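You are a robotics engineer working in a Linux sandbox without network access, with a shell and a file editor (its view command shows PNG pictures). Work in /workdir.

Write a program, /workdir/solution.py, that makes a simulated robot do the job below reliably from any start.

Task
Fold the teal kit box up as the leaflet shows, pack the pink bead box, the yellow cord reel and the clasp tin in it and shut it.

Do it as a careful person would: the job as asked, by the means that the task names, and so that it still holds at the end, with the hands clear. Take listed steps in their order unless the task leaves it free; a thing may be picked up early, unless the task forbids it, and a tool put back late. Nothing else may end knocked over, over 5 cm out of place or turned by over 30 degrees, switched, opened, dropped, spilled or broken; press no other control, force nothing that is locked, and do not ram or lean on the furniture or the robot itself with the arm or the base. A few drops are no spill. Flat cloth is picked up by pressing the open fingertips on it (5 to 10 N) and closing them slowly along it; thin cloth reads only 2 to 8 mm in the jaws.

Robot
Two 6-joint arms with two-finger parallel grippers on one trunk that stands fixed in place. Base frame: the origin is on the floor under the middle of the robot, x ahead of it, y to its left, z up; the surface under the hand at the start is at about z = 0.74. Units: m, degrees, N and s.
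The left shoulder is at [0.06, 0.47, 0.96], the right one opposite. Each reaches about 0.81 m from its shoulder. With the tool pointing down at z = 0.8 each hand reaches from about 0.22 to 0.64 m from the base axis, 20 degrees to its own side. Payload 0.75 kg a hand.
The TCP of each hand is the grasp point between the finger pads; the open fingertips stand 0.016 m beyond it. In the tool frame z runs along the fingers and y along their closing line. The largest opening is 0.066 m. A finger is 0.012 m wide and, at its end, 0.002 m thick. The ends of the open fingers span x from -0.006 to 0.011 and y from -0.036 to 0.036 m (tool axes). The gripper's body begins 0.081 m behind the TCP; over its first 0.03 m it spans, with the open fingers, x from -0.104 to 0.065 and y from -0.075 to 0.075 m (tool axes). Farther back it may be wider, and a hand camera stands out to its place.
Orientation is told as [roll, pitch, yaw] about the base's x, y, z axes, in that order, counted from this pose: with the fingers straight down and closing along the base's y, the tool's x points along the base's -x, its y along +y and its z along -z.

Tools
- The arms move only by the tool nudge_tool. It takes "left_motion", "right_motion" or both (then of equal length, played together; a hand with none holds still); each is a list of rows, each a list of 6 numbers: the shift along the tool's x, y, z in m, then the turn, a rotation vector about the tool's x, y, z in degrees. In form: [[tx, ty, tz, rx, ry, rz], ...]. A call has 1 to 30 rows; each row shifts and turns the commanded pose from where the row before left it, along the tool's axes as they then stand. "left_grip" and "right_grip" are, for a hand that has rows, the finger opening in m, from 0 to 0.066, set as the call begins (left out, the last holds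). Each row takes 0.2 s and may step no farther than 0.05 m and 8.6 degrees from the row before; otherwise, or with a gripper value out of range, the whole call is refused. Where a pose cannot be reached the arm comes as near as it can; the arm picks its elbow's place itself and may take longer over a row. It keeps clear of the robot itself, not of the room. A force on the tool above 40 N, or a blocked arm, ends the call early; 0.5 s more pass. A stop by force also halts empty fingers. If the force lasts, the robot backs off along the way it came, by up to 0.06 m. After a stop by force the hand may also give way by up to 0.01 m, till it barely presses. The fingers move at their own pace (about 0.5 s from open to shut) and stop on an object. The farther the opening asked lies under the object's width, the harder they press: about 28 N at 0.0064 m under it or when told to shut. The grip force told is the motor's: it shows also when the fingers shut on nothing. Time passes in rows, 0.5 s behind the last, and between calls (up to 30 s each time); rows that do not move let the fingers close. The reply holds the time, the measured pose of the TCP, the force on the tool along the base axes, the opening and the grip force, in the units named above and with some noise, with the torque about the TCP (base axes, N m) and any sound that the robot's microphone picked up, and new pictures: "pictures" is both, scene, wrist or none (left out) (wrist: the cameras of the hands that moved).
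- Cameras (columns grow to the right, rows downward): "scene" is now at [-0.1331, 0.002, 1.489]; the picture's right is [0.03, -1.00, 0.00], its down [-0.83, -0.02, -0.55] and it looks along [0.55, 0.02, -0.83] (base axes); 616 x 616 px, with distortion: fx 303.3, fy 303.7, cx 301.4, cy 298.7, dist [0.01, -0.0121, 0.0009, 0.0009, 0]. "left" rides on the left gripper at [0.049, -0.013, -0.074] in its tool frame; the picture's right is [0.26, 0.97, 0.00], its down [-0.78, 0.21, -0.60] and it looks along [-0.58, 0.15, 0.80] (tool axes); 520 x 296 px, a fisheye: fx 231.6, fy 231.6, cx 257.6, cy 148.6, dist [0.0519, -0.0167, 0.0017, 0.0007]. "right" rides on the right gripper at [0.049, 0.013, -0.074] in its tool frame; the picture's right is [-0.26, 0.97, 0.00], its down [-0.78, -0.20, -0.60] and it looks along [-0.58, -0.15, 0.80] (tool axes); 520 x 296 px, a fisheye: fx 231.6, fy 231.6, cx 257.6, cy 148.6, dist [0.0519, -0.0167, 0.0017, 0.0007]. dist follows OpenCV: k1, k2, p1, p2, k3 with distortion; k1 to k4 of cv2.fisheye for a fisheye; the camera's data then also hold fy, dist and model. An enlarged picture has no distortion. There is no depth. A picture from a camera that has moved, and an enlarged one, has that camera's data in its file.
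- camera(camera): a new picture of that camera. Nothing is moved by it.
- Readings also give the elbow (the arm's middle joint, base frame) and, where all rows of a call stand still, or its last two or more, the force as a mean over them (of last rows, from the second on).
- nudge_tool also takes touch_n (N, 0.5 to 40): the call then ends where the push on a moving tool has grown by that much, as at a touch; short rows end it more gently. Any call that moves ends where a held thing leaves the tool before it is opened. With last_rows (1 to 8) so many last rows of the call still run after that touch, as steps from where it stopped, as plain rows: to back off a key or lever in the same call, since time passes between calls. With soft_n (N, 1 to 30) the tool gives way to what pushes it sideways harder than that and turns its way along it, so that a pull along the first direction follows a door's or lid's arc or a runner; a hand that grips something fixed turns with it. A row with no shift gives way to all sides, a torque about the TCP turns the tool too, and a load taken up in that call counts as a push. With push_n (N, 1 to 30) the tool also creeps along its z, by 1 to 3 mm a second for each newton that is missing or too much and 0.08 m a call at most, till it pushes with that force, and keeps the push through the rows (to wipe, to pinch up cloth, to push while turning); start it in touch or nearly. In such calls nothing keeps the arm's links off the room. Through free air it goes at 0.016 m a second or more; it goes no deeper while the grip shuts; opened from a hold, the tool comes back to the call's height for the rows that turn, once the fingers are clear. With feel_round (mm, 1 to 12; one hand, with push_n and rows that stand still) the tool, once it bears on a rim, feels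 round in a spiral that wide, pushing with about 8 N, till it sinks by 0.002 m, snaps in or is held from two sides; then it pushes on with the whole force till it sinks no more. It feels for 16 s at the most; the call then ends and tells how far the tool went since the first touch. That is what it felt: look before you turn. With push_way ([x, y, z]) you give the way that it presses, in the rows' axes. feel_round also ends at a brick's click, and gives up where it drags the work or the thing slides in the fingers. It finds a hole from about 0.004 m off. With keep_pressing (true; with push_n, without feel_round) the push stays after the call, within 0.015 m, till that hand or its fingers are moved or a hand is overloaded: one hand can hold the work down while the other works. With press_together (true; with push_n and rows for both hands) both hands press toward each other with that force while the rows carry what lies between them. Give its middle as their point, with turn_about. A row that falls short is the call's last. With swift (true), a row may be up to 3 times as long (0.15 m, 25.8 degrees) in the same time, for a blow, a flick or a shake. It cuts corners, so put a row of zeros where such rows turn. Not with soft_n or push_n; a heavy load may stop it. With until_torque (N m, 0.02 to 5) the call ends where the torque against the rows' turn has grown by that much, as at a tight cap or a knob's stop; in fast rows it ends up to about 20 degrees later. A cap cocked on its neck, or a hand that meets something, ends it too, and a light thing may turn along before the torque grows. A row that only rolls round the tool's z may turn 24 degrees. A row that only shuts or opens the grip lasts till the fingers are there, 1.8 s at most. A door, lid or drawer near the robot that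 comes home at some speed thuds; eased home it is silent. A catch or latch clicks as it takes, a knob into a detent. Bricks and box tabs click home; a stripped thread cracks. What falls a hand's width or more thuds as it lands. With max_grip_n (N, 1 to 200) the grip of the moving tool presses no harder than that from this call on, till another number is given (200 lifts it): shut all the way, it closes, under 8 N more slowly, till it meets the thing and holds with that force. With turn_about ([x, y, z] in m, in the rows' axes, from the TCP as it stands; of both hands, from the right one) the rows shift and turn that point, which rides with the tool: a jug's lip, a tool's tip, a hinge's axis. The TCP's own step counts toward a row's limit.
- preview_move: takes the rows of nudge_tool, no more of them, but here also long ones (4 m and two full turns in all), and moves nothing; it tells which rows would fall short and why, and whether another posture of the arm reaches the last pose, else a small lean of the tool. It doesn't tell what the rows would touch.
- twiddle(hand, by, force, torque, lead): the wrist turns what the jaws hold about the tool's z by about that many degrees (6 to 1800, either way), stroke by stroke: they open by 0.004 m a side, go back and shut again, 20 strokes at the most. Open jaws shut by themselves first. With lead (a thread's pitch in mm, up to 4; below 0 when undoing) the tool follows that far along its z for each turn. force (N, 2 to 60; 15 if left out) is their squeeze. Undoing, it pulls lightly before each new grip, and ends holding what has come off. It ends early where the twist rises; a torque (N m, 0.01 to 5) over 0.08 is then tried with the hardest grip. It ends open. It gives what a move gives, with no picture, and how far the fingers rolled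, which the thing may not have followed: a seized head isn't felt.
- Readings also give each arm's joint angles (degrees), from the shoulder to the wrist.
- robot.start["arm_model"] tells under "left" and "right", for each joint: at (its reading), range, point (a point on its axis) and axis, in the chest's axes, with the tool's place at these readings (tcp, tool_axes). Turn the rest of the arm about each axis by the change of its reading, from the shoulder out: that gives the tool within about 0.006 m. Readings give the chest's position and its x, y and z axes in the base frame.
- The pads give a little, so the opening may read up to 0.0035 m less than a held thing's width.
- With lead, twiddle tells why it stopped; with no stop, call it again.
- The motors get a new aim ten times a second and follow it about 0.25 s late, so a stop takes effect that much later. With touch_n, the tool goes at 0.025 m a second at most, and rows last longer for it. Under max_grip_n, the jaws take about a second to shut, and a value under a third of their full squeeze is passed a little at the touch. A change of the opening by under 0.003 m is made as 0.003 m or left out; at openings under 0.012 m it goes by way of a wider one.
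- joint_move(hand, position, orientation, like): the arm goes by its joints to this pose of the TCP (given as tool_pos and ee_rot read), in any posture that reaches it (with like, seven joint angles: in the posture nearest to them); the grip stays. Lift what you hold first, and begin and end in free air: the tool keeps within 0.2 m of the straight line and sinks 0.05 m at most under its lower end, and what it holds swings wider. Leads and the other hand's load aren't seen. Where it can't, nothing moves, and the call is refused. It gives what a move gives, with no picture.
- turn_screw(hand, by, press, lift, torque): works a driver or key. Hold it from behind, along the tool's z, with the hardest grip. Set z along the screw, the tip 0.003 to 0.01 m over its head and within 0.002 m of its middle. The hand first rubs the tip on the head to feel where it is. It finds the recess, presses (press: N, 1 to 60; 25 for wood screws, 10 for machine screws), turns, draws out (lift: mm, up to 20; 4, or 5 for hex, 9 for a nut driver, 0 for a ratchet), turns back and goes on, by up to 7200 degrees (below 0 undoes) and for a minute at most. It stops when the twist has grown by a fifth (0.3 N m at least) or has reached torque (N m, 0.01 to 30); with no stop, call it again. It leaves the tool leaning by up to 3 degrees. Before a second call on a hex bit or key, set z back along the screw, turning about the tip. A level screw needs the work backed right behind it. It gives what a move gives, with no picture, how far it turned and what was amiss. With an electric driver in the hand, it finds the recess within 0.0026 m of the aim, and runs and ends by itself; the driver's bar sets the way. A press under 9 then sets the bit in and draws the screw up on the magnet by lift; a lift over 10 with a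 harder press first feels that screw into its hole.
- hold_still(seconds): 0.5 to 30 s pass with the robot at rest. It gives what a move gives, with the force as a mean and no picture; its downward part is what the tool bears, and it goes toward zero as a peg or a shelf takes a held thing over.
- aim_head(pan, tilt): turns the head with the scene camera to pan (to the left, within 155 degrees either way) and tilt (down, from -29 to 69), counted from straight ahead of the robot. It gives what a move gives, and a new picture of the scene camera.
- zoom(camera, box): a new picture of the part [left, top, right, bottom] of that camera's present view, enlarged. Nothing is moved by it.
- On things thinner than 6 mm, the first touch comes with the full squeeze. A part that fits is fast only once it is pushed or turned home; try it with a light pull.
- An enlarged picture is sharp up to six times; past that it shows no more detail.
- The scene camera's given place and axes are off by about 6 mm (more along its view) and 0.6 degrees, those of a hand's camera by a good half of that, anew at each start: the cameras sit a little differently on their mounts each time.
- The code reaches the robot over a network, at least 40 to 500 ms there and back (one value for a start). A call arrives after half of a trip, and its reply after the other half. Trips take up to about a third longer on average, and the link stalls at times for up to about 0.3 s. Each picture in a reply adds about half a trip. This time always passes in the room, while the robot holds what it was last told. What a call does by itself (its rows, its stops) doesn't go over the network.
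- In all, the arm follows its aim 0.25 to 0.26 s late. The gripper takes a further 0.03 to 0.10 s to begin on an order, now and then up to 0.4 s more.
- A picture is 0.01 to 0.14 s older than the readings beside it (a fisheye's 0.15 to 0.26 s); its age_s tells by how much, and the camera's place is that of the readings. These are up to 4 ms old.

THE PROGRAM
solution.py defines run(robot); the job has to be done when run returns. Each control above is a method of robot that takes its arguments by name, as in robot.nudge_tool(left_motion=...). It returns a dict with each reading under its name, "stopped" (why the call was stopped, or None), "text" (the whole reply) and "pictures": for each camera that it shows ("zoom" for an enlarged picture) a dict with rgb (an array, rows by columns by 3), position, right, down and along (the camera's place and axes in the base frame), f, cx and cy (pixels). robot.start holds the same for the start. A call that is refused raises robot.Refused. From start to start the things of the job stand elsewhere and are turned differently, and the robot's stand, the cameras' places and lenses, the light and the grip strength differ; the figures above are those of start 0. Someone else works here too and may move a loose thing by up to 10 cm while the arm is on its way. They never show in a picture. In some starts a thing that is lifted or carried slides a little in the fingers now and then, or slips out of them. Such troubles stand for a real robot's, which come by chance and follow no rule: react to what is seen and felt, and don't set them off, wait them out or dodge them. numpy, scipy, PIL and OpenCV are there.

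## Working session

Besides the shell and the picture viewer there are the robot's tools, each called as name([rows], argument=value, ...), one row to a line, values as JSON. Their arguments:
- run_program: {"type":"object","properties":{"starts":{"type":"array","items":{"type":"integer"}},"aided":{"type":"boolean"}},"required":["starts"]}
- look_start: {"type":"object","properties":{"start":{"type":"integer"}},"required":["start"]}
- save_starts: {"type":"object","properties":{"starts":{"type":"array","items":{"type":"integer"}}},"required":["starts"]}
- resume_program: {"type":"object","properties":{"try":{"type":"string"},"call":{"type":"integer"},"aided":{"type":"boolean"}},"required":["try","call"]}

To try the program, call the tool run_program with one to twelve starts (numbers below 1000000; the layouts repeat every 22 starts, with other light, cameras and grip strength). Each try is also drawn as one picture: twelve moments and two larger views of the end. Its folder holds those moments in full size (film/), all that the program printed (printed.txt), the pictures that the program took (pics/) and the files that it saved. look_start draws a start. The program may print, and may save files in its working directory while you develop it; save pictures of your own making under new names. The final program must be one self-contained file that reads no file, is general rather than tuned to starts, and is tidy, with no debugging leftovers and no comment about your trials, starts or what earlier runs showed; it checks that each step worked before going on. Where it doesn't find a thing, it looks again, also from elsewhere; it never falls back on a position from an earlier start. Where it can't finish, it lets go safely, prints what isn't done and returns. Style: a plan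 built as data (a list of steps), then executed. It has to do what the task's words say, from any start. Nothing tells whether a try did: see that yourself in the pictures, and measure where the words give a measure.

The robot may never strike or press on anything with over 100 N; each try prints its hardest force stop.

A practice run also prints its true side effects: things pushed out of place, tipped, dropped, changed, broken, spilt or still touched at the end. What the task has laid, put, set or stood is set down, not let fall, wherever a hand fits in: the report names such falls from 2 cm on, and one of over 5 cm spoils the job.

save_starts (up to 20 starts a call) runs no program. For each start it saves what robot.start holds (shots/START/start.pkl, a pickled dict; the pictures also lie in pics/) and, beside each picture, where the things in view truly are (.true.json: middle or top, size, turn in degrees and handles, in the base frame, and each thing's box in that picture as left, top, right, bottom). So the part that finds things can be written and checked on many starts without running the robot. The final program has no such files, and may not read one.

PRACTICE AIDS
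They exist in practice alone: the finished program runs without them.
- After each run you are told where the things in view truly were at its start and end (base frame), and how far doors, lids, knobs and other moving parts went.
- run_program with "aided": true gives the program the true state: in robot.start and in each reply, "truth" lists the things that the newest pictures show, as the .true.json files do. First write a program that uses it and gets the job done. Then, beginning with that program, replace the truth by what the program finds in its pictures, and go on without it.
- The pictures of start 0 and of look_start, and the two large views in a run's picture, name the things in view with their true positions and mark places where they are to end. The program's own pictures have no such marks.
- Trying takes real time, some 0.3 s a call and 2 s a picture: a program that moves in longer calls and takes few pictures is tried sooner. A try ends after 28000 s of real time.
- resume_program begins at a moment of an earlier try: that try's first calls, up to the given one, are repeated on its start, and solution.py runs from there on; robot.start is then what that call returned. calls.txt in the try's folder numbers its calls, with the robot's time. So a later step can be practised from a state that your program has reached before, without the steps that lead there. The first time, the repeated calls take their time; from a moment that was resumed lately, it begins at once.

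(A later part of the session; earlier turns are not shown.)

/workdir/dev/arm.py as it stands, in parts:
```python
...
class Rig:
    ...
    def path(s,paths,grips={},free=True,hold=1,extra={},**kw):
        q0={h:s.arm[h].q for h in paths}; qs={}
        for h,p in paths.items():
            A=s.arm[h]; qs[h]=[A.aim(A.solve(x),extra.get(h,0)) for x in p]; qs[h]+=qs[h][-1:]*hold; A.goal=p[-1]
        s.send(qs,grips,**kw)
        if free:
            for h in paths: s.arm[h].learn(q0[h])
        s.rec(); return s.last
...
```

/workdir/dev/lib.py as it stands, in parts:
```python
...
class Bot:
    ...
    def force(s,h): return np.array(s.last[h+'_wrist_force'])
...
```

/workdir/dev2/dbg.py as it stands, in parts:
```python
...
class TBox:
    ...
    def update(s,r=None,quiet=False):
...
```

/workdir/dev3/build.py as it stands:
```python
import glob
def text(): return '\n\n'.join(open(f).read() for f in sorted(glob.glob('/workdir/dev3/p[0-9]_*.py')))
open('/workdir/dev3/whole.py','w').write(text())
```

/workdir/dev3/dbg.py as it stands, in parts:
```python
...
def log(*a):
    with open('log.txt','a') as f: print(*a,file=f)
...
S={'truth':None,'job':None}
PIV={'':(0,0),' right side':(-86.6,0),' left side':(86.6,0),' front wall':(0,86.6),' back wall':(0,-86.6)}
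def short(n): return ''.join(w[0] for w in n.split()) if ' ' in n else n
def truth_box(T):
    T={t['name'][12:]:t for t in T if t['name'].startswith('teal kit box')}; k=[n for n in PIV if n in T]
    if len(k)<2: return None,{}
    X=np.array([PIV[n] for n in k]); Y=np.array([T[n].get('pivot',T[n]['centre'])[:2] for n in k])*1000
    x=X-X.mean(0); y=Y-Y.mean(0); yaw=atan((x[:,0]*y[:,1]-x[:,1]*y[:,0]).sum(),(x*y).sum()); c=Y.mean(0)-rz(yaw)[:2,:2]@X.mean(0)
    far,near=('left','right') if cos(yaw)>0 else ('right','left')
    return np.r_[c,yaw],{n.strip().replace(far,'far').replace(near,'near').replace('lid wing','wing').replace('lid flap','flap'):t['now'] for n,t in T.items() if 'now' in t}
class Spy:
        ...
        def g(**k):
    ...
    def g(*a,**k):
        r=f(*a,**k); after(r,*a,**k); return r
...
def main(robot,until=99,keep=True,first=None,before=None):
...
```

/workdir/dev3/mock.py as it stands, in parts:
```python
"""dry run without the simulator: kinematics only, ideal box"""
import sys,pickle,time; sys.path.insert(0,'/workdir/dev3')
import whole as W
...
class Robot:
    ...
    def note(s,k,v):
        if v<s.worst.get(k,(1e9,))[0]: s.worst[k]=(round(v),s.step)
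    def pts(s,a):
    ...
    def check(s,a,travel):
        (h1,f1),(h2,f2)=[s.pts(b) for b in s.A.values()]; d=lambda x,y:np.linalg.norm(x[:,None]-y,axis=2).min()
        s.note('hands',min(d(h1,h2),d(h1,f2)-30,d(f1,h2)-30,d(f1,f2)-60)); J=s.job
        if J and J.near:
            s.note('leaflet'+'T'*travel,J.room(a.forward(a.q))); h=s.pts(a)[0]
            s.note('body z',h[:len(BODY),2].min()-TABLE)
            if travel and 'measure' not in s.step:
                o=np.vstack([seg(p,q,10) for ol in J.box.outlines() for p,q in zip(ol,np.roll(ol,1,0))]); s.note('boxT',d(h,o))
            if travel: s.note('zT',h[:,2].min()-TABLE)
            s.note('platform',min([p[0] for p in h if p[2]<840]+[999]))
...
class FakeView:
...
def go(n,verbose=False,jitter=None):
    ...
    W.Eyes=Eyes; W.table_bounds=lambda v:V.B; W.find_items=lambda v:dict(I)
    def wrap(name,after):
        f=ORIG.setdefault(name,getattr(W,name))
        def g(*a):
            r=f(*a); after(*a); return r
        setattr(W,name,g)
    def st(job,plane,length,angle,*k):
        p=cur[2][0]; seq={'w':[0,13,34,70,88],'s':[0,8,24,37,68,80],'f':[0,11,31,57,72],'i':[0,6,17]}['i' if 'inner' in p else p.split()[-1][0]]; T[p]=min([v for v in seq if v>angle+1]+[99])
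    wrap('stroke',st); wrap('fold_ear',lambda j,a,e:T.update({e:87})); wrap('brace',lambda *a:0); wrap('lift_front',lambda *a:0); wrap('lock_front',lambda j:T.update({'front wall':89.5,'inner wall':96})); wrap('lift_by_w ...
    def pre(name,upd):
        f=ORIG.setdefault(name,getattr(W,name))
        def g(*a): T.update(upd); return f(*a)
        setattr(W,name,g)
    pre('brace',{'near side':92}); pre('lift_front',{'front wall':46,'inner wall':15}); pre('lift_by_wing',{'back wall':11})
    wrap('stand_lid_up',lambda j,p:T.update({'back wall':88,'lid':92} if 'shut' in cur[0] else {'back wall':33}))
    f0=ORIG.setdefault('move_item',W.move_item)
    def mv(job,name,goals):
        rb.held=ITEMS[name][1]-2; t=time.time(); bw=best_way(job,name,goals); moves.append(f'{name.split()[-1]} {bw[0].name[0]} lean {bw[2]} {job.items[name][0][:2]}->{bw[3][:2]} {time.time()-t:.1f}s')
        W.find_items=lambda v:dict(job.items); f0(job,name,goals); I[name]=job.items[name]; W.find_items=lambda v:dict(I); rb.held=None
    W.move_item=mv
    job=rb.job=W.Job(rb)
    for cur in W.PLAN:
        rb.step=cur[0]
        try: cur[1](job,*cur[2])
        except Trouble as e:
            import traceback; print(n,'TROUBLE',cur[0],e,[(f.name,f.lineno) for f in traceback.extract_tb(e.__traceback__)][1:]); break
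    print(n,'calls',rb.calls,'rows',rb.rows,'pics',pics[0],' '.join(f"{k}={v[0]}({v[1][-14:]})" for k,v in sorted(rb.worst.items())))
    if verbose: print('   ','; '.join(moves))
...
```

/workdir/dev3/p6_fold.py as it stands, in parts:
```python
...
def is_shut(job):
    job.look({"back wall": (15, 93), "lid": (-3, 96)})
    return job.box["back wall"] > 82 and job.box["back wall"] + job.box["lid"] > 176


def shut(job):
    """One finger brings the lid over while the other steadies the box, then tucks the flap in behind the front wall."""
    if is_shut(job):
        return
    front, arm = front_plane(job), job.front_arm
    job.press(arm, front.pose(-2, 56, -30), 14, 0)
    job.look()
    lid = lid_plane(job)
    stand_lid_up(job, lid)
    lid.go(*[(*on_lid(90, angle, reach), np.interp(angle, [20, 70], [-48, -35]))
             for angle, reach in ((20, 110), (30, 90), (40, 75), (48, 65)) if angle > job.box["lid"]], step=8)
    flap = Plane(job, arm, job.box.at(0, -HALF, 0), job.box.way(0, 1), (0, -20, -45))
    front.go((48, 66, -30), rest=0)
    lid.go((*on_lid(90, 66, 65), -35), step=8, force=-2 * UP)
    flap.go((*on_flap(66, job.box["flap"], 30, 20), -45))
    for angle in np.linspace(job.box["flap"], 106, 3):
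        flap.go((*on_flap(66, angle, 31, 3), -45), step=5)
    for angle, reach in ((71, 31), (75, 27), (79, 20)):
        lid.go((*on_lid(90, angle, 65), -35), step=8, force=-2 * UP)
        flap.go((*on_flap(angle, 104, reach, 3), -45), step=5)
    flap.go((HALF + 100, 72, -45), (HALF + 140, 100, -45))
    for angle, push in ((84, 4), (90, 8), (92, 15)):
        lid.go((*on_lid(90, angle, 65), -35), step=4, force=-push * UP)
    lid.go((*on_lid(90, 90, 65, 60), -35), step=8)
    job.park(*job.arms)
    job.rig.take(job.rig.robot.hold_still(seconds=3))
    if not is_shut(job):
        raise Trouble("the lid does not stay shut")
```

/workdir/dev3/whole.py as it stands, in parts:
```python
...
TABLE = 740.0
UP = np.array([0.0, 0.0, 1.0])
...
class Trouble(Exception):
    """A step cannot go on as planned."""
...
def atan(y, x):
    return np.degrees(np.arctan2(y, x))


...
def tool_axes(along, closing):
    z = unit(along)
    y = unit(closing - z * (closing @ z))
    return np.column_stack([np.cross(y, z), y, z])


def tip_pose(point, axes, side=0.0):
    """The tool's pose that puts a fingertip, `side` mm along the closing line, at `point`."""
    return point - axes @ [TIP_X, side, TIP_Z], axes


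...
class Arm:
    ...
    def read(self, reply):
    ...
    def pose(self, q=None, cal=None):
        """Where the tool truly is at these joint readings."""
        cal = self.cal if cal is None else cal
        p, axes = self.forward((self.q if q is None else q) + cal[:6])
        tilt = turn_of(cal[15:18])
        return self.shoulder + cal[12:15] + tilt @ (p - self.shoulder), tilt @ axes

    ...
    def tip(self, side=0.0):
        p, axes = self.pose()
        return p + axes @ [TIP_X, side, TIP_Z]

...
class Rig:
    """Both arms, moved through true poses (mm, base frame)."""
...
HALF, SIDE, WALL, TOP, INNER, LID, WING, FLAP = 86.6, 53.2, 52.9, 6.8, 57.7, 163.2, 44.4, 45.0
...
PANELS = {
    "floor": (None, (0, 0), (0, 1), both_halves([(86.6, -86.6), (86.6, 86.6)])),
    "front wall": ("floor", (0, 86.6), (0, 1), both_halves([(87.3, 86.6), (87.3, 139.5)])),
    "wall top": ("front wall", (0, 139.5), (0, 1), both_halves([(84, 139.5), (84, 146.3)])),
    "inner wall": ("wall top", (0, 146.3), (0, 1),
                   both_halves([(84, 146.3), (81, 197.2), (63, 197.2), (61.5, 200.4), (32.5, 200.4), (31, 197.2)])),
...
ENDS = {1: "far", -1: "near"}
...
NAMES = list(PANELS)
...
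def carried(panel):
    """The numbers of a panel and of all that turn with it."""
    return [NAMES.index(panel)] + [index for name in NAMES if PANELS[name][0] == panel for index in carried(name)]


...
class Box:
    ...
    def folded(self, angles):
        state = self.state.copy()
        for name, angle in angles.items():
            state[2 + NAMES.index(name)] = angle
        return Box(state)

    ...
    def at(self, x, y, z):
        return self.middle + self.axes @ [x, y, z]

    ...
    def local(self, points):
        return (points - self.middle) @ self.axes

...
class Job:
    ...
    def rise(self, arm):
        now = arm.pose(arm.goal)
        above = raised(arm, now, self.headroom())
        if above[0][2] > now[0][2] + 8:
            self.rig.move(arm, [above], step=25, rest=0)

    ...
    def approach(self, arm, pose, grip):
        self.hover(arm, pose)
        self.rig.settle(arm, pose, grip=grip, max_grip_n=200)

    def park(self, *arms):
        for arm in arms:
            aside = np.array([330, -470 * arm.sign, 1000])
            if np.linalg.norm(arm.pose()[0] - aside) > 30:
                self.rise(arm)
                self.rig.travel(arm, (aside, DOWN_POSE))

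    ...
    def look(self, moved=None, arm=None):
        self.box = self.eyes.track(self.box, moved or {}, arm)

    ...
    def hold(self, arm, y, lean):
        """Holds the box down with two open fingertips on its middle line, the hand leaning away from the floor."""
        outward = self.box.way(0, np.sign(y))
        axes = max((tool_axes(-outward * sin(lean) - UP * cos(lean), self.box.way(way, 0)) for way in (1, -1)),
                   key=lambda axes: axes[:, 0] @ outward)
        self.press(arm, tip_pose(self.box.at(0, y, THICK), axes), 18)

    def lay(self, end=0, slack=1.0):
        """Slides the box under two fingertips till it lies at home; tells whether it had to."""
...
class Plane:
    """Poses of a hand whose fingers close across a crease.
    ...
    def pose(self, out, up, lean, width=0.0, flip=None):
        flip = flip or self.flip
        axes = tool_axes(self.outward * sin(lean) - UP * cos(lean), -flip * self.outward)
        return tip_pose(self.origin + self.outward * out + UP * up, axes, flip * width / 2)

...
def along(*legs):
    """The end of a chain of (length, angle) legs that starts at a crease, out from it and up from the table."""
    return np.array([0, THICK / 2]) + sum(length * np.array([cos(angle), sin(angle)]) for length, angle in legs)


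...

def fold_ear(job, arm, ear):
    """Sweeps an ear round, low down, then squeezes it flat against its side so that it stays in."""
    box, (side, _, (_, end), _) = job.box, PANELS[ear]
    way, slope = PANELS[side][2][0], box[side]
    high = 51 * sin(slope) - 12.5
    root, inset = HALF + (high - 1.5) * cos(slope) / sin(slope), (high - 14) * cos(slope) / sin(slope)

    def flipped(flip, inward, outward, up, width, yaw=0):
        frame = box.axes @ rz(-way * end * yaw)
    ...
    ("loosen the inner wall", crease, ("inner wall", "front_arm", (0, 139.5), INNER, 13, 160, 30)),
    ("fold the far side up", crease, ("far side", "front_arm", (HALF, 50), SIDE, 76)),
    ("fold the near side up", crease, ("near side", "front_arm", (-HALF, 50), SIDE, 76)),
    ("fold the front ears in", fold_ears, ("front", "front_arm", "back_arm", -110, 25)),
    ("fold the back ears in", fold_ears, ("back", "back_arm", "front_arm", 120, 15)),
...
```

resume_program(try="061_start8", call=335, aided=true)

```text
start 8: the program ran to its end; ended at 885 s after 174 calls; force stops 3, the hardest at 51 N; side effects: none; picture: runs/062_start8/film.png
truly, at the start (base frame, m): teal kit box middle [0.446, 0.062, 0.741], turned 180.0 degrees; pink bead box middle [0.488, 0.357, 0.75], turned -105.0 degrees; teal kit box inside top [0.446, 0.06, 0.743], turned 180.0 degrees; yellow cord reel middle [0.666, 0.228, 0.75], turned 134.0 degrees; clasp tin middle [0.611, -0.292, 0.749], turned 34.0 degrees; teal kit box right lid wing middle [0.344, -0.163, 0.741], turned to 0.0 degrees (shut 90.0, open 0.0); teal kit box right back ear middle [0.333, -0.051, 0.741], turned to 0.0 degrees (shut 90.0, open 0.0); teal kit box lid middle [0.446, -0.16, 0.741], turned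 to 0.0 degrees (shut 90.0, open 0.0); teal kit box back wall middle [0.446, -0.052, 0.741], turned to -0.0 degrees (shut 90.0, open 0.0); teal kit box right front ear middle [0.333, 0.174, 0.741], turned to -0.0 degrees (shut 90.0, open 0.0); teal kit box wall top middle [0.446, 0.205, 0.741], turned to -0.0 degrees (shut 90.0, open 0.0); teal kit box inner wall middle [0.446, 0.234, 0.741], turned to -0.0 degrees (shut 90.0, open 0.0); teal kit box front wall middle [0.446, 0.175, 0.741], turned to -0.0 degrees (shut 90.0, open 0.0); teal kit box lid flap middle [0.446, -0.263, 0.741], turned to 0.0 degrees (shut 90.0, open 0.0); teal kit box right side middle [0.333, 0.062, 0.741], turned to -0.0 degrees (shut 90.0, open 0.0); teal kit box left lid wing middle [0.549, -0.163, 0.741], turned to 0.0 degrees (shut 90.0, open 0.0)
truly, at the end (base frame, m): teal kit box middle [0.405, 0.031, 0.741], turned -178.0 degrees; pink bead box middle [0.532, 0.456, 0.75], turned -64.0 degrees; teal kit box inside top [0.405, 0.03, 0.743], turned -178.0 degrees; yellow cord reel middle [0.666, 0.228, 0.75], turned 134.0 degrees; clasp tin middle [0.611, -0.292, 0.749], turned 34.0 degrees; teal kit box lid flap middle [0.418, -0.293, 0.742], turned to 0.0 degrees (shut 90.0, open 0.0); teal kit box right lid wing middle [0.311, -0.197, 0.742], turned to 0.1 degrees (shut 90.0, open 0.0); teal kit box wall top middle [0.4, 0.15, 0.787], turned to 33.0 degrees (shut 90.0, open 0.0); teal kit box lid middle [0.414, -0.19, 0.741], turned to 0.0 degrees (shut 90.0, open 0.0); teal kit box inner wall middle [0.401, 0.127, 0.801], turned to 70.7 degrees (shut 90.0, open 0.0); resin bangle middle [0.58, -0.78, 0.889], turned 0.0 degrees; teal kit box front wall middle [0.401, 0.134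, 0.763], turned to 52.6 degrees (shut 90.0, open 0.0); teal kit box right front ear middle [0.341, 0.114, 0.772], turned to 86.9 degrees (shut 90.0, open 0.0); teal kit box left lid wing middle [0.516, -0.189, 0.742], turned to 0.3 degrees (shut 90.0, open 0.0); teal kit box left front ear middle [0.464, 0.118, 0.773], turned to 87.0 degrees (shut 90.0, open 0.0)
truly, parts that move: teal kit box right lid wing turns from 90 (shut) to 0 (open) degrees: 0 at the start, 0 to 0.2 on the way, 0.1 at the end; teal kit box right back ear turns from 90 (shut) to 0 (open) degrees: 0 at the start, -19 to 166.7 on the way, 87.8 at the end; teal kit box lid turns from 90 (shut) to 0 (open) degrees: 0 at the start, -0.1 to 0.2 on the way, 0 at the end; teal kit box back wall turns from 90 (shut) to 0 (open) degrees: -0 at the start, -0.7 to 0.3 on the way, -0 at the end; teal kit box right front ear turns from 90 (shut) to 0 (open) degrees: -0 at the start, -18.8 to 166.1 on the way, 86.9 at the end; teal kit box wall top turns from 90 (shut) to 0 (open) degrees: -0 at the start, -0 to 60.2 on the way, 33 at the end; teal kit box inner wall turns from 90 (shut) to 0 (open) degrees: -0 at the start, -0 to 122.4 on the way, 70.7 at the end; teal kit box front wall turns from 90 (shut) to 0 (open) degrees: -0 at the start, -0.2 to 91.5 on the way, 52.6 at the end
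```

```bash
cd /workdir; dev/l | cut -c1-190
```

```text
resumed /workdir/runs/061_start8/job_0336.pkl
=== 6 fold the back ears in #2 t=568 real=0
   look 97 #3 [410.4  89.1   2.7] err [0.4 0.3 0. ] fbe=-2
   look 98 #4 [410.6  89.1   2.7] err [0.6 0.4 0. ] nbe=-5
   look 98 #14 [402.4  55.1   2.6] err [ 0.4  0.3 -0.1]
   look 89 #21 [402.5  55.1   2.6] err [0.7 0.5 0.1]
   look 88/47 #35 [402.5  55.1   2.6] err [0.7 0.7 0.1] fs=81(80) fbe=87(87)
   look 81/59 #51 [402.5  55.2   2.6] err [0.3 0.6 0.2] ns=83(82) nbe=89(88)
## done: fold the back ears in
=== 7 check that the work area is clear #56 t=662 real=49
   items #57 box [536.4 458.9] err [4.4 2.9] z10 1deg reel [671.3 230.6] err [5.3 2.6] z10 tin [ 620.6 -291.2] err [9.6 0.8] z9
## done: check that the work area is clear
=== 8 fold the front wall up and lock the inner wall #58 t=664 real=50
   look 76 #64 [398.6  55.2   2.7] err [0.6 0.4 0.1] ns=91(91)
   look 72/65 #72 [401.7  54.1   2.2] err [0.5 0.3 0.2] fw=45(46) iw=17(18)
    > #82 stopped in row 5 (left hand): the held thing left the tool; the commanded pose is now the measured one
    > #85 stopped in row 2 (left hand): the held thing left the tool; the commanded pose is now the measured one
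   look 55 #98 [399.7  56.1   3.8] err [-4.3  0.8  1.1] fw=38(52) wt=83(33) iw=96(71)
   look 68 #99 [404.1  55.8   2.9] err [0.2 0.5 0.3] fw=38(52) wt=52(33) iw=40(71) fs=82 ns=83
   look 92 #100 [404.3  55.8   2.9] err [0.3 0.5 0.2] fw=51(52) wt=52(33) iw=51(71)
## trouble (fold the front wall up and lock the inner wall): the inner wall's tabs did not take
   find #104 [404.2  55.7   2.9] err [0.2 0.5 0.2] wt=52(33) iw=51(71)
   look 66 #110 [399.3  54.5   2.9] err [0.5 0.7 0.3] wt=52(33) iw=51(71) ns=91(91)
    > #118 stopped in row 4 (left hand): the held thing left the tool; the commanded pose is now the measured one
    > #121 stopped in row 5 (left hand): the force on the tool passed its limit at 45 N (the readings are from after the stop); the commanded
## trouble (fold the front wall up and lock the inner wall): stopped in row 5 (left hand): the force on the tool passed its limit at 45 N (the readings are from after the stop); the commande
   find #129 [403.8  44.3   2. ] err [ 0.8  0.5 -0. ] wt=52(33) iw=51(71)
   look 67 #135 [404.3  43.8   2.2] err [ 0.7  0.4 -0.1] wt=52(33) iw=51(71) ns=89(89)
    > #145 stopped in row 5 (left hand): the force on the tool passed its limit at 42 N (the readings are from after the stop); the commanded
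## trouble (fold the front wall up and lock the inner wall): stopped in row 5 (left hand): the force on the tool passed its limit at 42 N (the readings are from after the stop); the commande
   find #153 [403.5  44.8   2.4] err [0.5 0.  0.4] wt=52(33) iw=51(71)
   look 68 #159 [403.8  43.6   2.6] err [ 0.6  0.8 -0. ] wt=52(33) iw=51(71) ns=90(90)
    > #169 stopped in row 4 (left hand): the force on the tool passed its limit at 51 N (the readings are from after the stop); the commanded
## trouble (fold the front wall up and lock the inner wall): stopped in row 4 (left hand): the force on the tool passed its limit at 51 N (the readings are from after the stop); the commande
GAVE UP
```

```bash
cd /workdir; cat >> dev3/dbg.py <<'E'
def verbose(keys,split=0):
    """log fingers, force and true angles after every Plane.go"""
    f=W.Plane.go
    def go(s,*pts,**k):
        parts=[pts] if not split or len(set(pts))==1 else [pts[i:i+split] for i in range(0,len(pts),split)]
        for p in parts:
            try: f(s,*p,**{**k,'pictures':'wrist'})
            finally:
                a=s.arm; w=a.opening; u=s.outward; g=lambda p:np.array([(p-s.origin)@u,p[2]-TABLE]); R=a.pose()[1]; A=truth_box(S['robot'].last.get('truth',[])+[t for t in S['truth'] if 'now' not in t or t['name'][12:] in PIV])[1]
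                A={t['name'][13:]:t['now'] for t in S['robot'].last.get('truth',[]) if 'now' in t}
                log(f"  #{S['robot'].r._n} aim {np.array(p[-1][:2])} f1={g(a.tip(s.flip*w/2))} f2={g(a.tip(-s.flip*w/2))} a={atan(R[:,2]@u,-R[2,2]):.0f} w={w:.0f} F={np.round([a.force@u,a.force[2]])}",' '.join(f'{short(n)}={A[n]:.0f}' for n in keys if n in A))
    W.Plane.go=go
E
cat > solution.py <<'E'
import sys; sys.path.insert(0,'/workdir/dev3')
import dbg
def run(robot):
    dbg.W.ATTEMPTS=1; dbg.verbose(['front wall','wall top','inner wall','left front ear','right front ear','left side']); dbg.main(robot,9)
E
```

```text
(no output)
```

resume_program(try="062_start8", call=392, aided=true)

```text
start 8: the program ran to its end; ended at 756 s after 46 calls; force stops 0; side effects: none; picture: runs/063_start8/film.png
truly, at the start (base frame, m): teal kit box middle [0.446, 0.062, 0.741], turned 180.0 degrees; pink bead box middle [0.488, 0.357, 0.75], turned -105.0 degrees; teal kit box inside top [0.446, 0.06, 0.743], turned 180.0 degrees; yellow cord reel middle [0.666, 0.228, 0.75], turned 134.0 degrees; clasp tin middle [0.611, -0.292, 0.749], turned 34.0 degrees; teal kit box right lid wing middle [0.344, -0.163, 0.741], turned to 0.0 degrees (shut 90.0, open 0.0); teal kit box right back ear middle [0.333, -0.051, 0.741], turned to 0.0 degrees (shut 90.0, open 0.0); teal kit box lid middle [0.446, -0.16, 0.741], turned to 0.0 degrees (shut 90.0, open 0.0); teal kit box back wall middle [0.446, -0.052, 0.741], turned to -0.0 degrees (shut 90.0, open 0.0); teal kit box right front ear middle [0.333, 0.174, 0.741], turned to -0.0 degrees (shut 90.0, open 0.0); teal kit box wall top middle [0.446, 0.205, 0.741], turned to -0.0 degrees (shut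 90.0, open 0.0); teal kit box inner wall middle [0.446, 0.234, 0.741], turned to -0.0 degrees (shut 90.0, open 0.0); teal kit box front wall middle [0.446, 0.175, 0.741], turned to -0.0 degrees (shut 90.0, open 0.0); teal kit box lid flap middle [0.446, -0.263, 0.741], turned to 0.0 degrees (shut 90.0, open 0.0); teal kit box right side middle [0.333, 0.062, 0.741], turned to -0.0 degrees (shut 90.0, open 0.0); teal kit box left lid wing middle [0.549, -0.163, 0.741], turned to 0.0 degrees (shut 90.0, open 0.0)
truly, at the end (base frame, m): teal kit box middle [0.405, 0.055, 0.742], turned -178.0 degrees; pink bead box middle [0.532, 0.456, 0.75], turned -64.0 degrees; teal kit box inside top [0.405, 0.053, 0.743], turned -178.0 degrees; yellow cord reel middle [0.666, 0.228, 0.75], turned 134.0 degrees; clasp tin middle [0.611, -0.292, 0.749], turned 34.0 degrees; teal kit box lid flap middle [0.418, -0.27, 0.742], turned to 0.0 degrees (shut 90.0, open 0.0); teal kit box wall top middle [0.4, 0.174, 0.787], turned to 32.8 degrees (shut 90.0, open 0.0); teal kit box inner wall middle [0.401, 0.15, 0.801], turned to 71.1 degrees (shut 90.0, open 0.0); teal kit box right lid wing middle [0.312, -0.174, 0.742], turned to 0.1 degrees (shut 90.0, open 0.0); teal kit box front wall middle [0.401, 0.158, 0.763], turned to 52.2 degrees (shut 90.0, open 0.0); teal kit box right front ear middle [0.341, 0.137, 0.772], turned to 86.9 degrees (shut 90.0, open 0.0); teal kit box lid middle [0.414, -0.166, 0.741], turned to 0.0 degrees (shut 90.0, open 0.0); resin bangle middle [0.58, -0.78, 0.889], turned 0.0 degrees; teal kit box left lid wing middle [0.517, -0.165, 0.742], turned to 0.2 degrees (shut 90.0, open 0.0)
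truly, parts that move: teal kit box right lid wing turns from 90 (shut) to 0 (open) degrees: 0 at the start, 0 to 0.2 on the way, 0.1 at the end; teal kit box right back ear turns from 90 (shut) to 0 (open) degrees: 0 at the start, -5.8 to 166.7 on the way, 88.1 at the end; teal kit box lid turns from 90 (shut) to 0 (open) degrees: 0 at the start, -0.1 to 0.2 on the way, 0 at the end; teal kit box back wall turns from 90 (shut) to 0 (open) degrees: -0 at the start, -0.7 to 0.3 on the way, -0 at the end; teal kit box right front ear turns from 90 (shut) to 0 (open) degrees: -0 at the start, -0 to 116.9 on the way, 86.9 at the end; teal kit box wall top turns from 90 (shut) to 0 (open) degrees: -0 at the start, -0 to 60.2 on the way, 32.8 at the end; teal kit box inner wall turns from 90 (shut) to 0 (open) degrees: -0 at the start, -0 to 122 on the way, 71.1 at the end; teal kit box front wall turns from 90 (shut) to 0 (open) degrees: -0 at the start, -0.1 to 91.5 on the way, 52.2 at the end
```

```bash
cd /workdir; dev/l | cut -c1-170
```

```text
resumed /workdir/runs/062_start8/job_0058.pkl
=== 8 fold the front wall up and lock the inner wall #2 t=666 real=0
   look 77 #10 [399.3  55.    2.6] err [0.7 0.6 0.3] ns=91(92)
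  #14 aim [120   4] f1=[120.2   4.5] f2=[120.2   4.5] a=-38 w=0 F=[1. 2.] fw=0 wt=1 iw=15 lfe=87 rfe=87 ls=79
  #15 aim [-38.7  82.8] f1=[-35.4  83.5] f2=[-35.4  83.5] a=-38 w=0 F=[5. 2.] fw=91 wt=18 iw=39 lfe=93 rfe=99 ls=79
  #16 aim [76.8 68.9] f1=[77.4 69.7] f2=[77.4 69.7] a=-38 w=0 F=[-1.  1.] fw=46 wt=5 iw=18 lfe=87 rfe=88 ls=79
   look 73/66 #18 [402.5  54.    2. ] err [0.3 0.2 0. ] fw=46(46) iw=17(18)
  #20 aim [-10.6  69.3] f1=[-6.  69.5] f2=[17.3 51.5] a=-38 w=29 F=[7. 2.] fw=91 wt=11 iw=24 lfe=92 rfe=96 ls=79
  #21 aim [-16.   63.6] f1=[-11.5  66.1] f2=[12.5 47.4] a=-38 w=30 F=[ 6. 10.] fw=91 wt=26 iw=33 lfe=95 rfe=109 ls=79
  #22 aim [-19.4  55.8] f1=[-14.1  63. ] f2=[10.1 44.1] a=-38 w=31 F=[ 8. 17.] fw=92 wt=38 iw=38 lfe=97 rfe=117 ls=80
  #23 aim [-20.3  48.1] f1=[-15.9  60.9] f2=[ 8.6 41.6] a=-38 w=31 F=[11. 23.] fw=92 wt=43 iw=43 lfe=98 rfe=117 ls=81
  #24 aim [-26.5  42. ] f1=[-27.2  57.3] f2=[ 6.9 42.4] a=-23 w=37 F=[ 9. 16.] fw=91 wt=44 iw=56 lfe=97 rfe=112 ls=82
  #25 aim [-31.5  31.7] f1=[-33.9  38.1] f2=[ 0.5 34. ] a=-7 w=35 F=[1. 5.] fw=90 wt=43 iw=88 lfe=92 rfe=90 ls=84
  #26 aim [-33.8  22.5] f1=[-36.3  28. ] f2=[ 3.  34.3] a=9 w=40 F=[3. 5.] fw=89 wt=42 iw=97 lfe=91 rfe=90 ls=85
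  #27 aim [-25.5  12.8] f1=[-28.4  19.2] f2=[ 1.6 24.1] a=9 w=30 F=[-1.  6.] fw=90 wt=44 iw=110 lfe=91 rfe=90 ls=86
    > #28 stopped in row 3 (left hand): the held thing left the tool; the commanded pose is now the measured one
  #29 aim [-18.7  14. ] f1=[-18.7  15.6] f2=[ 3.2 19.4] a=10 w=22 F=[-0.  4.] fw=90 wt=43 iw=122 lfe=90 rfe=90 ls=87
    > #30 stopped in row 2 (left hand): the held thing left the tool; the commanded pose is now the measured one
  #31 aim [-12.7  15. ] f1=[-13.3  16.1] f2=[ 4.3 19.3] a=10 w=18 F=[4. 5.] fw=90 wt=50 iw=121 lfe=90 rfe=90 ls=88
  #32 aim [-6.8 16.1] f1=[-8.6 16. ] f2=[ 4.  18.2] a=10 w=13 F=[-4.  1.] fw=90 wt=55 iw=122 lfe=90 rfe=90 ls=88
  #33 aim [-7 16] f1=[-6.8 16.5] f2=[ 3.6 18.3] a=10 w=11 F=[-3.  0.] fw=90 wt=58 iw=121 lfe=90 rfe=90 ls=88
  #34 aim [-9 16] f1=[-7.1 15.8] f2=[ 1.4 15.4] a=-3 w=8 F=[-3.  0.] fw=90 wt=59 iw=121 lfe=90 rfe=90 ls=88
  #35 aim [-9 12] f1=[-7.1 11. ] f2=[ 2.  10.5] a=-3 w=9 F=[-6. 16.] fw=90 wt=60 iw=119 lfe=90 rfe=90 ls=88
  #36 aim [-14  16] f1=[-15.6  11.8] f2=[ 5.8 11.9] a=0 w=21 F=[ 1. -0.] fw=90 wt=51 iw=116 lfe=90 rfe=90 ls=88
  #37 aim [-36 100] f1=[-34.6  95.6] f2=[31.4 96.1] a=0 w=66 F=[ 0. -2.] fw=52 wt=33 iw=71 lfe=87 rfe=88 ls=80
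   look 53 #43 [400.6  55.6   3.4] err [-4.5  0.9  0.7] fw=48(52) wt=83(33) iw=96(71)
   look 72 #44 [405.   55.4   2.5] err [ 0.   0.7 -0.2] fw=48(52) wt=52(33) iw=40(71) fs=82 ns=83
   look 93 #45 [405.3  55.5   2.5] err [ 0.3  0.7 -0.2] fw=51(52) wt=52(33) iw=51(71)
## trouble (fold the front wall up and lock the inner wall): the inner wall's tabs did not take
GAVE UP
```

```bash
cd /workdir; dev/l 019 | cut -c1-200 | tail -12; echo; dev/l 036 | cut -c1-200 | tail -14; grep -n "brace\|def press" dev2/prim.py | head
```

```text
box [434.7 114.7] -0.3 6 lf=70.2 rfe=0.4 rlw=0.5
hold       #5 l p=[ 2.6 -3.  -1.2] e=[ 2.6 -3.  12.8] F=[-7.   6.1 18.2] lag=[-0.   2.2 -0.3  0.1 -0.6 -0.4] lf=70.2 rfe=0.4
--- flat 0 -303 1
t120      #8 f1=[-13.1  33. ] f2=[-13.1  33. ] v=0.5 a=0.2 w=0.0 S=0.0 F=[ 4.2 -3.4  2.2] lf=120.2 rfe=0.4 rlw=0.5
t140      #9 f1=[-23.   25.1] f2=[-23.   25.1] v=0.7 a=0.3 w=0.0 S=0.0 F=[ 5.6 -4.5  2. ] lf=140.4 rfe=0.4 rlw=0.5
t155      #10 f1=[-27.9  18.1] f2=[-27.9  18.1] v=0.8 a=0.6 w=0.0 S=0.1 F=[ 4.3 -2.9  2.8] lf=154.1 rfe=0.4 rlw=0.5
t165      #11 f1=[-30.2  12.6] f2=[-30.2  12.6] v=0.8 a=0.6 w=0.0 S=0.1 F=[ 4.9 -2.8  3.5] lf=163.9 rfe=0.4 rlw=0.5
t175      #12 f1=[-32.2   7.9] f2=[-32.2   7.9] v=0.8 a=0.6 w=0.0 S=0.1 F=[ 8.6 -6.7  7.4] lf=172 rfe=0.4 rlw=0.5
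t185      #13 f1=[-32.4   7.7] f2=[-32.4   7.7] v=1.3 a=0.6 w=0.0 S=0.0 F=[10.8 -8.9 17. ] lf=172 rfe=0.4 rlw=0.5
t195      #14 f1=[-33.4   7.4] f2=[-33.4   7.4] v=4.4 a=0.4 w=0.0 S=0.0 F=[10.3 -6.6 26.7] lf=172 rfe=0.4 rlw=0.5
up        #15 f1=[27.6 80.7] f2=[27.6 80.7] v=1.0 a=-0.2 w=0.0 S=0.1 F=[-1.6  3.6 -1.4] lf=102.4 rfe=0.4
box [441.5 110.5] -0.2 7 lf=102.4 rfe=0.4 rlw=0.5

box #119 [358.6  90.8] 2.8 5 iw=9.3 lbe=-7.4 lfe=-7.2 ls=85.2 wt=7
    > left hand out of reach, approached as far as the arm can: row 1 (row 1: the arm would meet the robot's body; short by 0.016 m and 2.0 degrees)
FAIL 7,verbose=th>58,**k); B.update()
    ~~~~^^^^^^^^^^^^^^^^^^^^^^^^^^^^^^^^^^^^^^^^^^^^^^^^^^^^^^^^^^^^^^^^^^^^^^^^^^^^^^^^^^^^^^^^^^^^^^^^^^^^^^^^^^^^^^^^^^^^^^^^^^^^^^^^^^^^^^^^^^^^^^^^^^^^^^^^^^^^
  File "/workdir/dev2/prim.py", line 133, in bend
    G.go((x1,3,l0,66),step=3,rest=0); G.go((x1,3,l0,66),force=-F*UP,rest=0)
                                      ~~~~^^^^^^^^^^^^^^^^^^^^^^^^^^^^^^^^^
  File "/workdir/dev2/prim.py", line 30, in go
    def go(s,*pts,**k): s.g.move(s.a,[s.pose(*p) for p in pts],**k)
                        ~~~~~~~~^^^^^^^^^^^^^^^^^^^^^^^^^^^^^^^^^^^
  File "/workdir/dev2/core.py", line 238, in move
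    raise Trouble(stop)
core.Trouble: the arm fell short of a pose

68:def brace(g,B,a,sx,side,Y=-42,tilt=25,z=36,F=14):
72:    g.move(a,[P(x,z)],force=-F*UP,rest=0); g.move(a,[P(83.6,z)],step=4,force=-F*UP,pictures='wrist'); log('brace',g.n(),B.of(a.tip()),a.force,a.q,angles(g.reply))
```

```bash
cd /workdir; python3 - <<'E'
p='/workdir/dev3/p6_fold.py'; s=open(p).read()
s=s.replace('''def fold_ear(job''','''def press_side(job, arm, side, peak):
    """Pushes a side over with a closed finger, nearly flat onto the floor, and lets it come back."""
    box, way = job.box, PANELS[side][2][0]
    axes = min((tool_axes(-UP, box.way(flip, 0)) for flip in (1, -1)), key=lambda axes: axes[:, 0] @ box.way(0, 1))

    def pose(angle, off=2.0):
        out, up = along((44, angle), (off, angle - 90))
        return tip_pose(box.at(way * (HALF + out), 55, up), axes)

    job.approach(arm, pose(box[side], 18), 0)
    job.rig.move(arm, [pose(angle) for angle in np.linspace(box[side], 140, 6)], step=8, rest=0)
    for push in range(4, 29, 3):
        job.rig.move(arm, [pose(peak)], step=6, force=-push * UP)
        if arm.pose()[0][2] < pose(peak)[0][2] + 0.7:
            break
    job.rig.move(arm, [pose(angle, off) for angle, off in ((150, 2), (130, 4), (110, 8), (90, 14), (85, 20))], step=10)
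    job.rise(arm)


def set_sides(job):
    """Over-bends the sides till they stand upright by themselves."""
    sides = [f"{end} side" for end in ENDS.values()]
    for side in sides:
        job.look({side: (30, 100)})
    job.lay(1, 1.5)
    job.park(job.front_arm)
    job.hold(job.back_arm, -110, 25)
    job.look()
    for peak, side in itertools.product((163, 166), sides):
        if job.box[side] < 86:
            press_side(job, job.front_arm, side, peak)
            job.box = job.box.folded({NAMES[ear]: -8 for ear in carried(side)[1:]})
            job.look({side: (60, 100)}, job.front_arm)
    job.park(*job.arms)
    if min(job.box[side] for side in sides) < 78:
        raise Trouble("a side does not stay up")


def fold_ear(job''',1)
open(p,'w').write(s)
p='/workdir/dev3/p8_plan.py'; s=open(p).read()
s=s.replace('SIDE, 76','SIDE, 58').replace('''    ("fold the front ears in"''','''    ("set the sides upright", set_sides, ()),
    ("fold the front ears in"''')
open(p,'w').write(s)
p='/workdir/dev3/mock.py'; s=open(p).read()
s=s.replace("s.worst[k]=(round(v),s.step)","s.worst[k]=(round(v),s.step+':%d'%[f.lineno for f in traceback.extract_stack() if 'whole' in f.filename][0])").replace("import sys,pickle,time;","import sys,pickle,time,traceback;")
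s=s.replace("wrap('stroke',st);","wrap('stroke',st); wrap('press_side',lambda j,a,e,k:T.update({e:88}));")
s=s.replace("s.note('hands',","s.note('hands'+' shut'*('shut' in s.step),").replace("            import traceback; print","            print")
open(p,'w').write(s)
E
python3 dev3/build.py; python3 dev3/mock.py 1 8 19 | grep -v "^    " | cut -c1-400; grep -n "^def shut" dev3/whole.py
cat > solution.py <<'E'
import sys; sys.path.insert(0,'/workdir/dev3')
import dbg
def run(robot):
    dbg.W.ATTEMPTS=1; dbg.trace(['left side','right side','left front ear','right front ear'],'press_side'); dbg.verbose(['front wall','wall top','inner wall','left front ear','right front ear','left side']); dbg.main(robot,10)
E
cat >> dev3/dbg.py <<'E'
def trace(keys,*inside):
    """log tip (box frame), force and true angles after every move made within these functions"""
    f=W.Rig.move
    def move(s,arm,*a,**k):
        if sys._getframe(1).f_code.co_name not in inside: return f(s,arm,*a,**k)
        try: f(s,arm,*a,**{**k,'pictures':'wrist'})
        finally:
            B=S['job'].box; A={t['name'][13:]:t['now'] for t in S['robot'].last.get('truth',[]) if 'now' in t}
            log(f"  #{S['robot'].r._n} tip {B.local(arm.tip())} w={arm.opening:.0f} F={np.round(arm.force@B.axes)}",' '.join(f'{short(n)}={A[n]:.0f}' for n in keys if n in A))
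    W.Rig.move=move
E
```

```text
1 calls 654 rows 2136 pics 151 body z=16(k wall up:1231) boxT=24(r wing up:1004) hands=27(k wall up:1227) hands shut=92(t the lid:1264) leaflet=27(cord reel:1424) leafletT=42(cord reel:1424) platform=187(r side up:1003) zT=44(r wing up:1004)
8 calls 637 rows 2050 pics 148 body z=16(k wall up:1231) boxT=24(r wing up:1004) hands=27(k wall up:1227) hands shut=18(t the lid:1251) leaflet=29(cord reel:1424) leafletT=64(cord reel:1424) platform=195(r side up:1003) zT=44(r wing up:1004)
19 calls 731 rows 2379 pics 161 body z=16(k wall up:1231) boxT=25(r wing up:1004) hands=27(k wall up:1227) hands shut=6(t the lid:1251) leaflet=-5(r side up:1003) leafletT=22(work area:1404) platform=176(r side up:1003) zT=44(r wing up:1004)
1246:def shut(job):
```

```bash
cd /workdir; python3 - <<'E'
p='/workdir/dev3/p6_fold.py'; s=open(p).read()
s=s.replace('''    if is_shut(job):
        return
    front, arm''','''    job.park(*job.arms)
    if is_shut(job):
        return
    front, arm''')
open(p,'w').write(s)
E
python3 dev3/build.py
```

```text
(no output)
```

resume_program(try="061_start8", call=290, aided=true)

```text
start 8: the program ran to its end; ended at 737 s after 141 calls; force stops 0; side effects: none; picture: runs/064_start8/film.png
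truly, at the start (base frame, m): teal kit box middle [0.446, 0.062, 0.741], turned 180.0 degrees; pink bead box middle [0.488, 0.357, 0.75], turned -105.0 degrees; teal kit box inside top [0.446, 0.06, 0.743], turned 180.0 degrees; yellow cord reel middle [0.666, 0.228, 0.75], turned 134.0 degrees; clasp tin middle [0.611, -0.292, 0.749], turned 34.0 degrees; teal kit box right lid wing middle [0.344, -0.163, 0.741], turned to 0.0 degrees (shut 90.0, open 0.0); teal kit box right back ear middle [0.333, -0.051, 0.741], turned to 0.0 degrees (shut 90.0, open 0.0); teal kit box lid middle [0.446, -0.16, 0.741], turned to 0.0 degrees (shut 90.0, open 0.0); teal kit box back wall middle [0.446, -0.052, 0.741], turned to -0.0 degrees (shut 90.0, open 0.0); teal kit box right front ear middle [0.333, 0.174, 0.741], turned to -0.0 degrees (shut 90.0, open 0.0); teal kit box wall top middle [0.446, 0.205, 0.741], turned to -0.0 degrees (shut 90.0, open 0.0); teal kit box inner wall middle [0.446, 0.234, 0.741], turned to -0.0 degrees (shut 90.0, open 0.0); teal kit box front wall middle [0.446, 0.175, 0.741], turned to -0.0 degrees (shut 90.0, open 0.0); teal kit box lid flap middle [0.446, -0.263, 0.741], turned to 0.0 degrees (shut 90.0, open 0.0); teal kit box right side middle [0.333, 0.062, 0.741], turned to -0.0 degrees (shut 90.0, open 0.0); teal kit box left lid wing middle [0.549, -0.163, 0.741], turned to 0.0 degrees (shut 90.0, open 0.0)
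truly, at the end (base frame, m): teal kit box middle [0.429, 0.055, 0.742], turned -166.0 degrees; pink bead box middle [0.532, 0.456, 0.75], turned -64.0 degrees; teal kit box inside top [0.429, 0.053, 0.743], turned -166.0 degrees; yellow cord reel middle [0.666, 0.228, 0.75], turned 134.0 degrees; clasp tin middle [0.611, -0.292, 0.749], turned 34.0 degrees; teal kit box inner wall middle [0.387, 0.221, 0.749], turned to 15.2 degrees (shut 90.0, open 0.0); teal kit box lid flap middle [0.509, -0.26, 0.742], turned to 0.0 degrees (shut 90.0, open 0.0); teal kit box wall top middle [0.394, 0.194, 0.742], turned to 1.5 degrees (shut 90.0, open 0.0); teal kit box right lid wing middle [0.385, -0.188, 0.742], turned to 0.2 degrees (shut 90.0, open 0.0); teal kit box front wall middle [0.401, 0.165, 0.742], turned to 0.0 degrees (shut 90.0, open 0.0); teal kit box left front ear middle [0.507, 0.185, 0.766], turned to -36.8 degrees (shut 90.0, open 0.0); resin bangle middle [0.58, -0.78, 0.889], turned 0.0 degrees; teal kit box right front ear middle [0.297, 0.112, 0.77], turned to -81.6 degrees (shut 90.0, open 0.0); teal kit box lid middle [0.483, -0.16, 0.741], turned to 0.0 degrees (shut 90.0, open 0.0)
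truly, parts that move: teal kit box right lid wing turns from 90 (shut) to 0 (open) degrees: 0 at the start, 0 to 0.2 on the way, 0.2 at the end; teal kit box right back ear turns from 90 (shut) to 0 (open) degrees: 0 at the start, -73.1 to 0.3 on the way, -37.1 at the end; teal kit box lid turns from 90 (shut) to 0 (open) degrees: 0 at the start, 0 to 0.2 on the way, 0 at the end; teal kit box back wall turns from 90 (shut) to 0 (open) degrees: -0 at the start, -0 to 5.6 on the way, -0 at the end; teal kit box right front ear turns from 90 (shut) to 0 (open) degrees: -0 at the start, -140 to 0.2 on the way, -81.6 at the end; teal kit box wall top turns from 90 (shut) to 0 (open) degrees: -0 at the start, -0 to 14.6 on the way, 1.5 at the end; teal kit box inner wall turns from 90 (shut) to 0 (open) degrees: -0 at the start, -0 to 40 on the way, 15.2 at the end; teal kit box front wall turns from 90 (shut) to 0 (open) degrees: -0 at the start, -0.2 to 0.4 on the way, 0 at the end
```

```bash
cd /workdir; dev/l | cut -c1-150
```

```text
resumed /workdir/runs/061_start8/job_0291.pkl
=== 5 set the sides upright #2 t=490 real=1
   look 74 #3 [410.8  88.7   2.5] err [0.2 0.3 0.1] fs=80(79) nfe=-0(-6) nbe=-1(-6)
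   look 74 #4 [410.9  88.7   2.5] err [0.3 0.3 0.1] ns=82(82) nfe=-1(-6) nbe=-2(-6)
   look 81 #11 [411.9  90.4   2.4] err [ 0.3  0.6 -0. ] nfe=-1(-6)
  #14 tip [57.7 55.4 34.6] w=0 F=[ 5. -2.  0.] ls=134 rs=82 lfe=-1
  #15 tip [55.2 54.8 29.5] w=0 F=[ 5.  0. 19.] ls=141 rs=82 lfe=-8
  #16 tip [53.8 55.1 27.9] w=0 F=[ 5. -1. 14.] ls=144 rs=82 lfe=-16
  #17 tip [53.  55.2 26.5] w=0 F=[ 4. -1. 15.] ls=146 rs=82 lfe=-22
  #18 tip [52.2 55.2 25.5] w=0 F=[ 7. -4. 16.] ls=148 rs=82 lfe=-26
  #19 tip [51.2 55.  24.3] w=0 F=[ 9. -5. 20.] ls=150 rs=82 lfe=-31
  #20 tip [50.6 55.2 22.9] w=0 F=[ 6. -3. 18.] ls=152 rs=82 lfe=-39
  #21 tip [49.  55.2 20.3] w=0 F=[ 9. -7. 18.] ls=156 rs=82 lfe=-53 rfe=-6
  #22 tip [47.2 55.3 16.4] w=0 F=[10. -8. 18.] ls=162 rs=82 lfe=-73 rfe=-6
  #23 tip [110.7  55.3  44.7] w=0 F=[-5.  3.  1.] ls=94 rs=82 lfe=-36
   look 75/51 #26 [411.   90.8   2.8] err [0.2 0.6 0.2] fs=95(94) ffe=-8(-36) fbe=-8(-36)
  #29 tip [-57.2  54.4  32.2] w=0 F=[-4.  2.  2.] ls=94 rs=137 rfe=-6
  #30 tip [-50.3  53.4  26.9] w=0 F=[-15.  13.  26.] ls=94 rs=146 rfe=-17
  #31 tip [-49.   53.4  24.4] w=0 F=[-13.  10.  25.] ls=94 rs=150 rfe=-29
  #32 tip [-47.4  53.4  22.4] w=0 F=[-6.  6. 18.] ls=94 rs=153 rfe=-41
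  #33 tip [-46.8  53.4  21.2] w=0 F=[-3.  2. 13.] ls=94 rs=155 rfe=-52
  #34 tip [-45.4  53.5  17.8] w=0 F=[-2. -1. 15.] ls=94 rs=160 rfe=-68
  #35 tip [-45.5  53.7  17. ] w=0 F=[ 1. -2. 16.] ls=94 rs=161 rfe=-73
  #36 tip [-110.3   55.1   42.6] w=0 F=[ 2. -3.  0.] ls=94 rs=94 rfe=-37
   look 57/57 #39 [413.2  89.7   2.3] err [0.6 0.3 0. ] fbe=-8(-36) ns=95(94) nfe=-8(-37) nbe=-8(-37)
## done: set the sides upright
=== 6 fold the front ears in #43 t=564 real=51
   look 74 #44 [411.5  87.5   2.3] err [ 0.3  0.7 -0.3] ffe=99(-36) nfe=-8(-37)
   look 80 #45 [411.5  87.5   2.3] err [ 0.4  0.7 -0.3] ffe=99(-36) nfe=72(-37)
   look 79 #54 [399.9  56.    2.1] err [0.9 0.8 0.1] ffe=99(-36) nfe=72(-37)
   look 74 #61 [400.6  57.1   2.1] err [ 0.4  0.5 -0. ] ffe=99(-36) fbe=-8(-36) nbe=-8(-37)
   look 65/60 #77 [396.9  54.5   4.2] err [0.9 0.5 0.2] fbe=-8(-36) ns=77(77) nfe=-0(-37) nbe=-8(-37)
   look 63/62 #93 [397.4  51.4   5.2] err [ 0.4  0.4 -0.1] fbe=-8(-36) ns=95(94) nfe=87(-82) nbe=-8(-37)
## done: fold the front ears in
=== 7 fold the back ears in #98 t=658 real=100
   look 83 #99 [397.1  51.1   4.9] err [ 0.1  0.2 -0.4] ffe=99(-36) fbe=30 nfe=87(-82)
   look 89 #100 [397.1  51.1   4.9] err [ 0.1  0.2 -0.4] ffe=99(-36) nfe=87(-82) nbe=78
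   look 89 #108 [403.3  50.8   4. ] err [0.3 0.5 0. ] ffe=99(-36) nfe=87(-82)
   look 79 #113 [403.3  50.8   4. ] err [0.5 0.6 0. ] ffe=99(-36) fbe=30(-36) nfe=87(-82) nbe=78(-37)
   look 75/37 #129 [416.   54.9   8.5] err [0.6 0.3 0.1] fs=84(82) ffe=99(-37) fbe=26(-36) nfe=87(-82) nbe=78(-37)
## trouble (fold the back ears in): a pose lies beyond the right arm's joint limits [ 41.  68.  32.  25.  66. -68.]
GAVE UP
```

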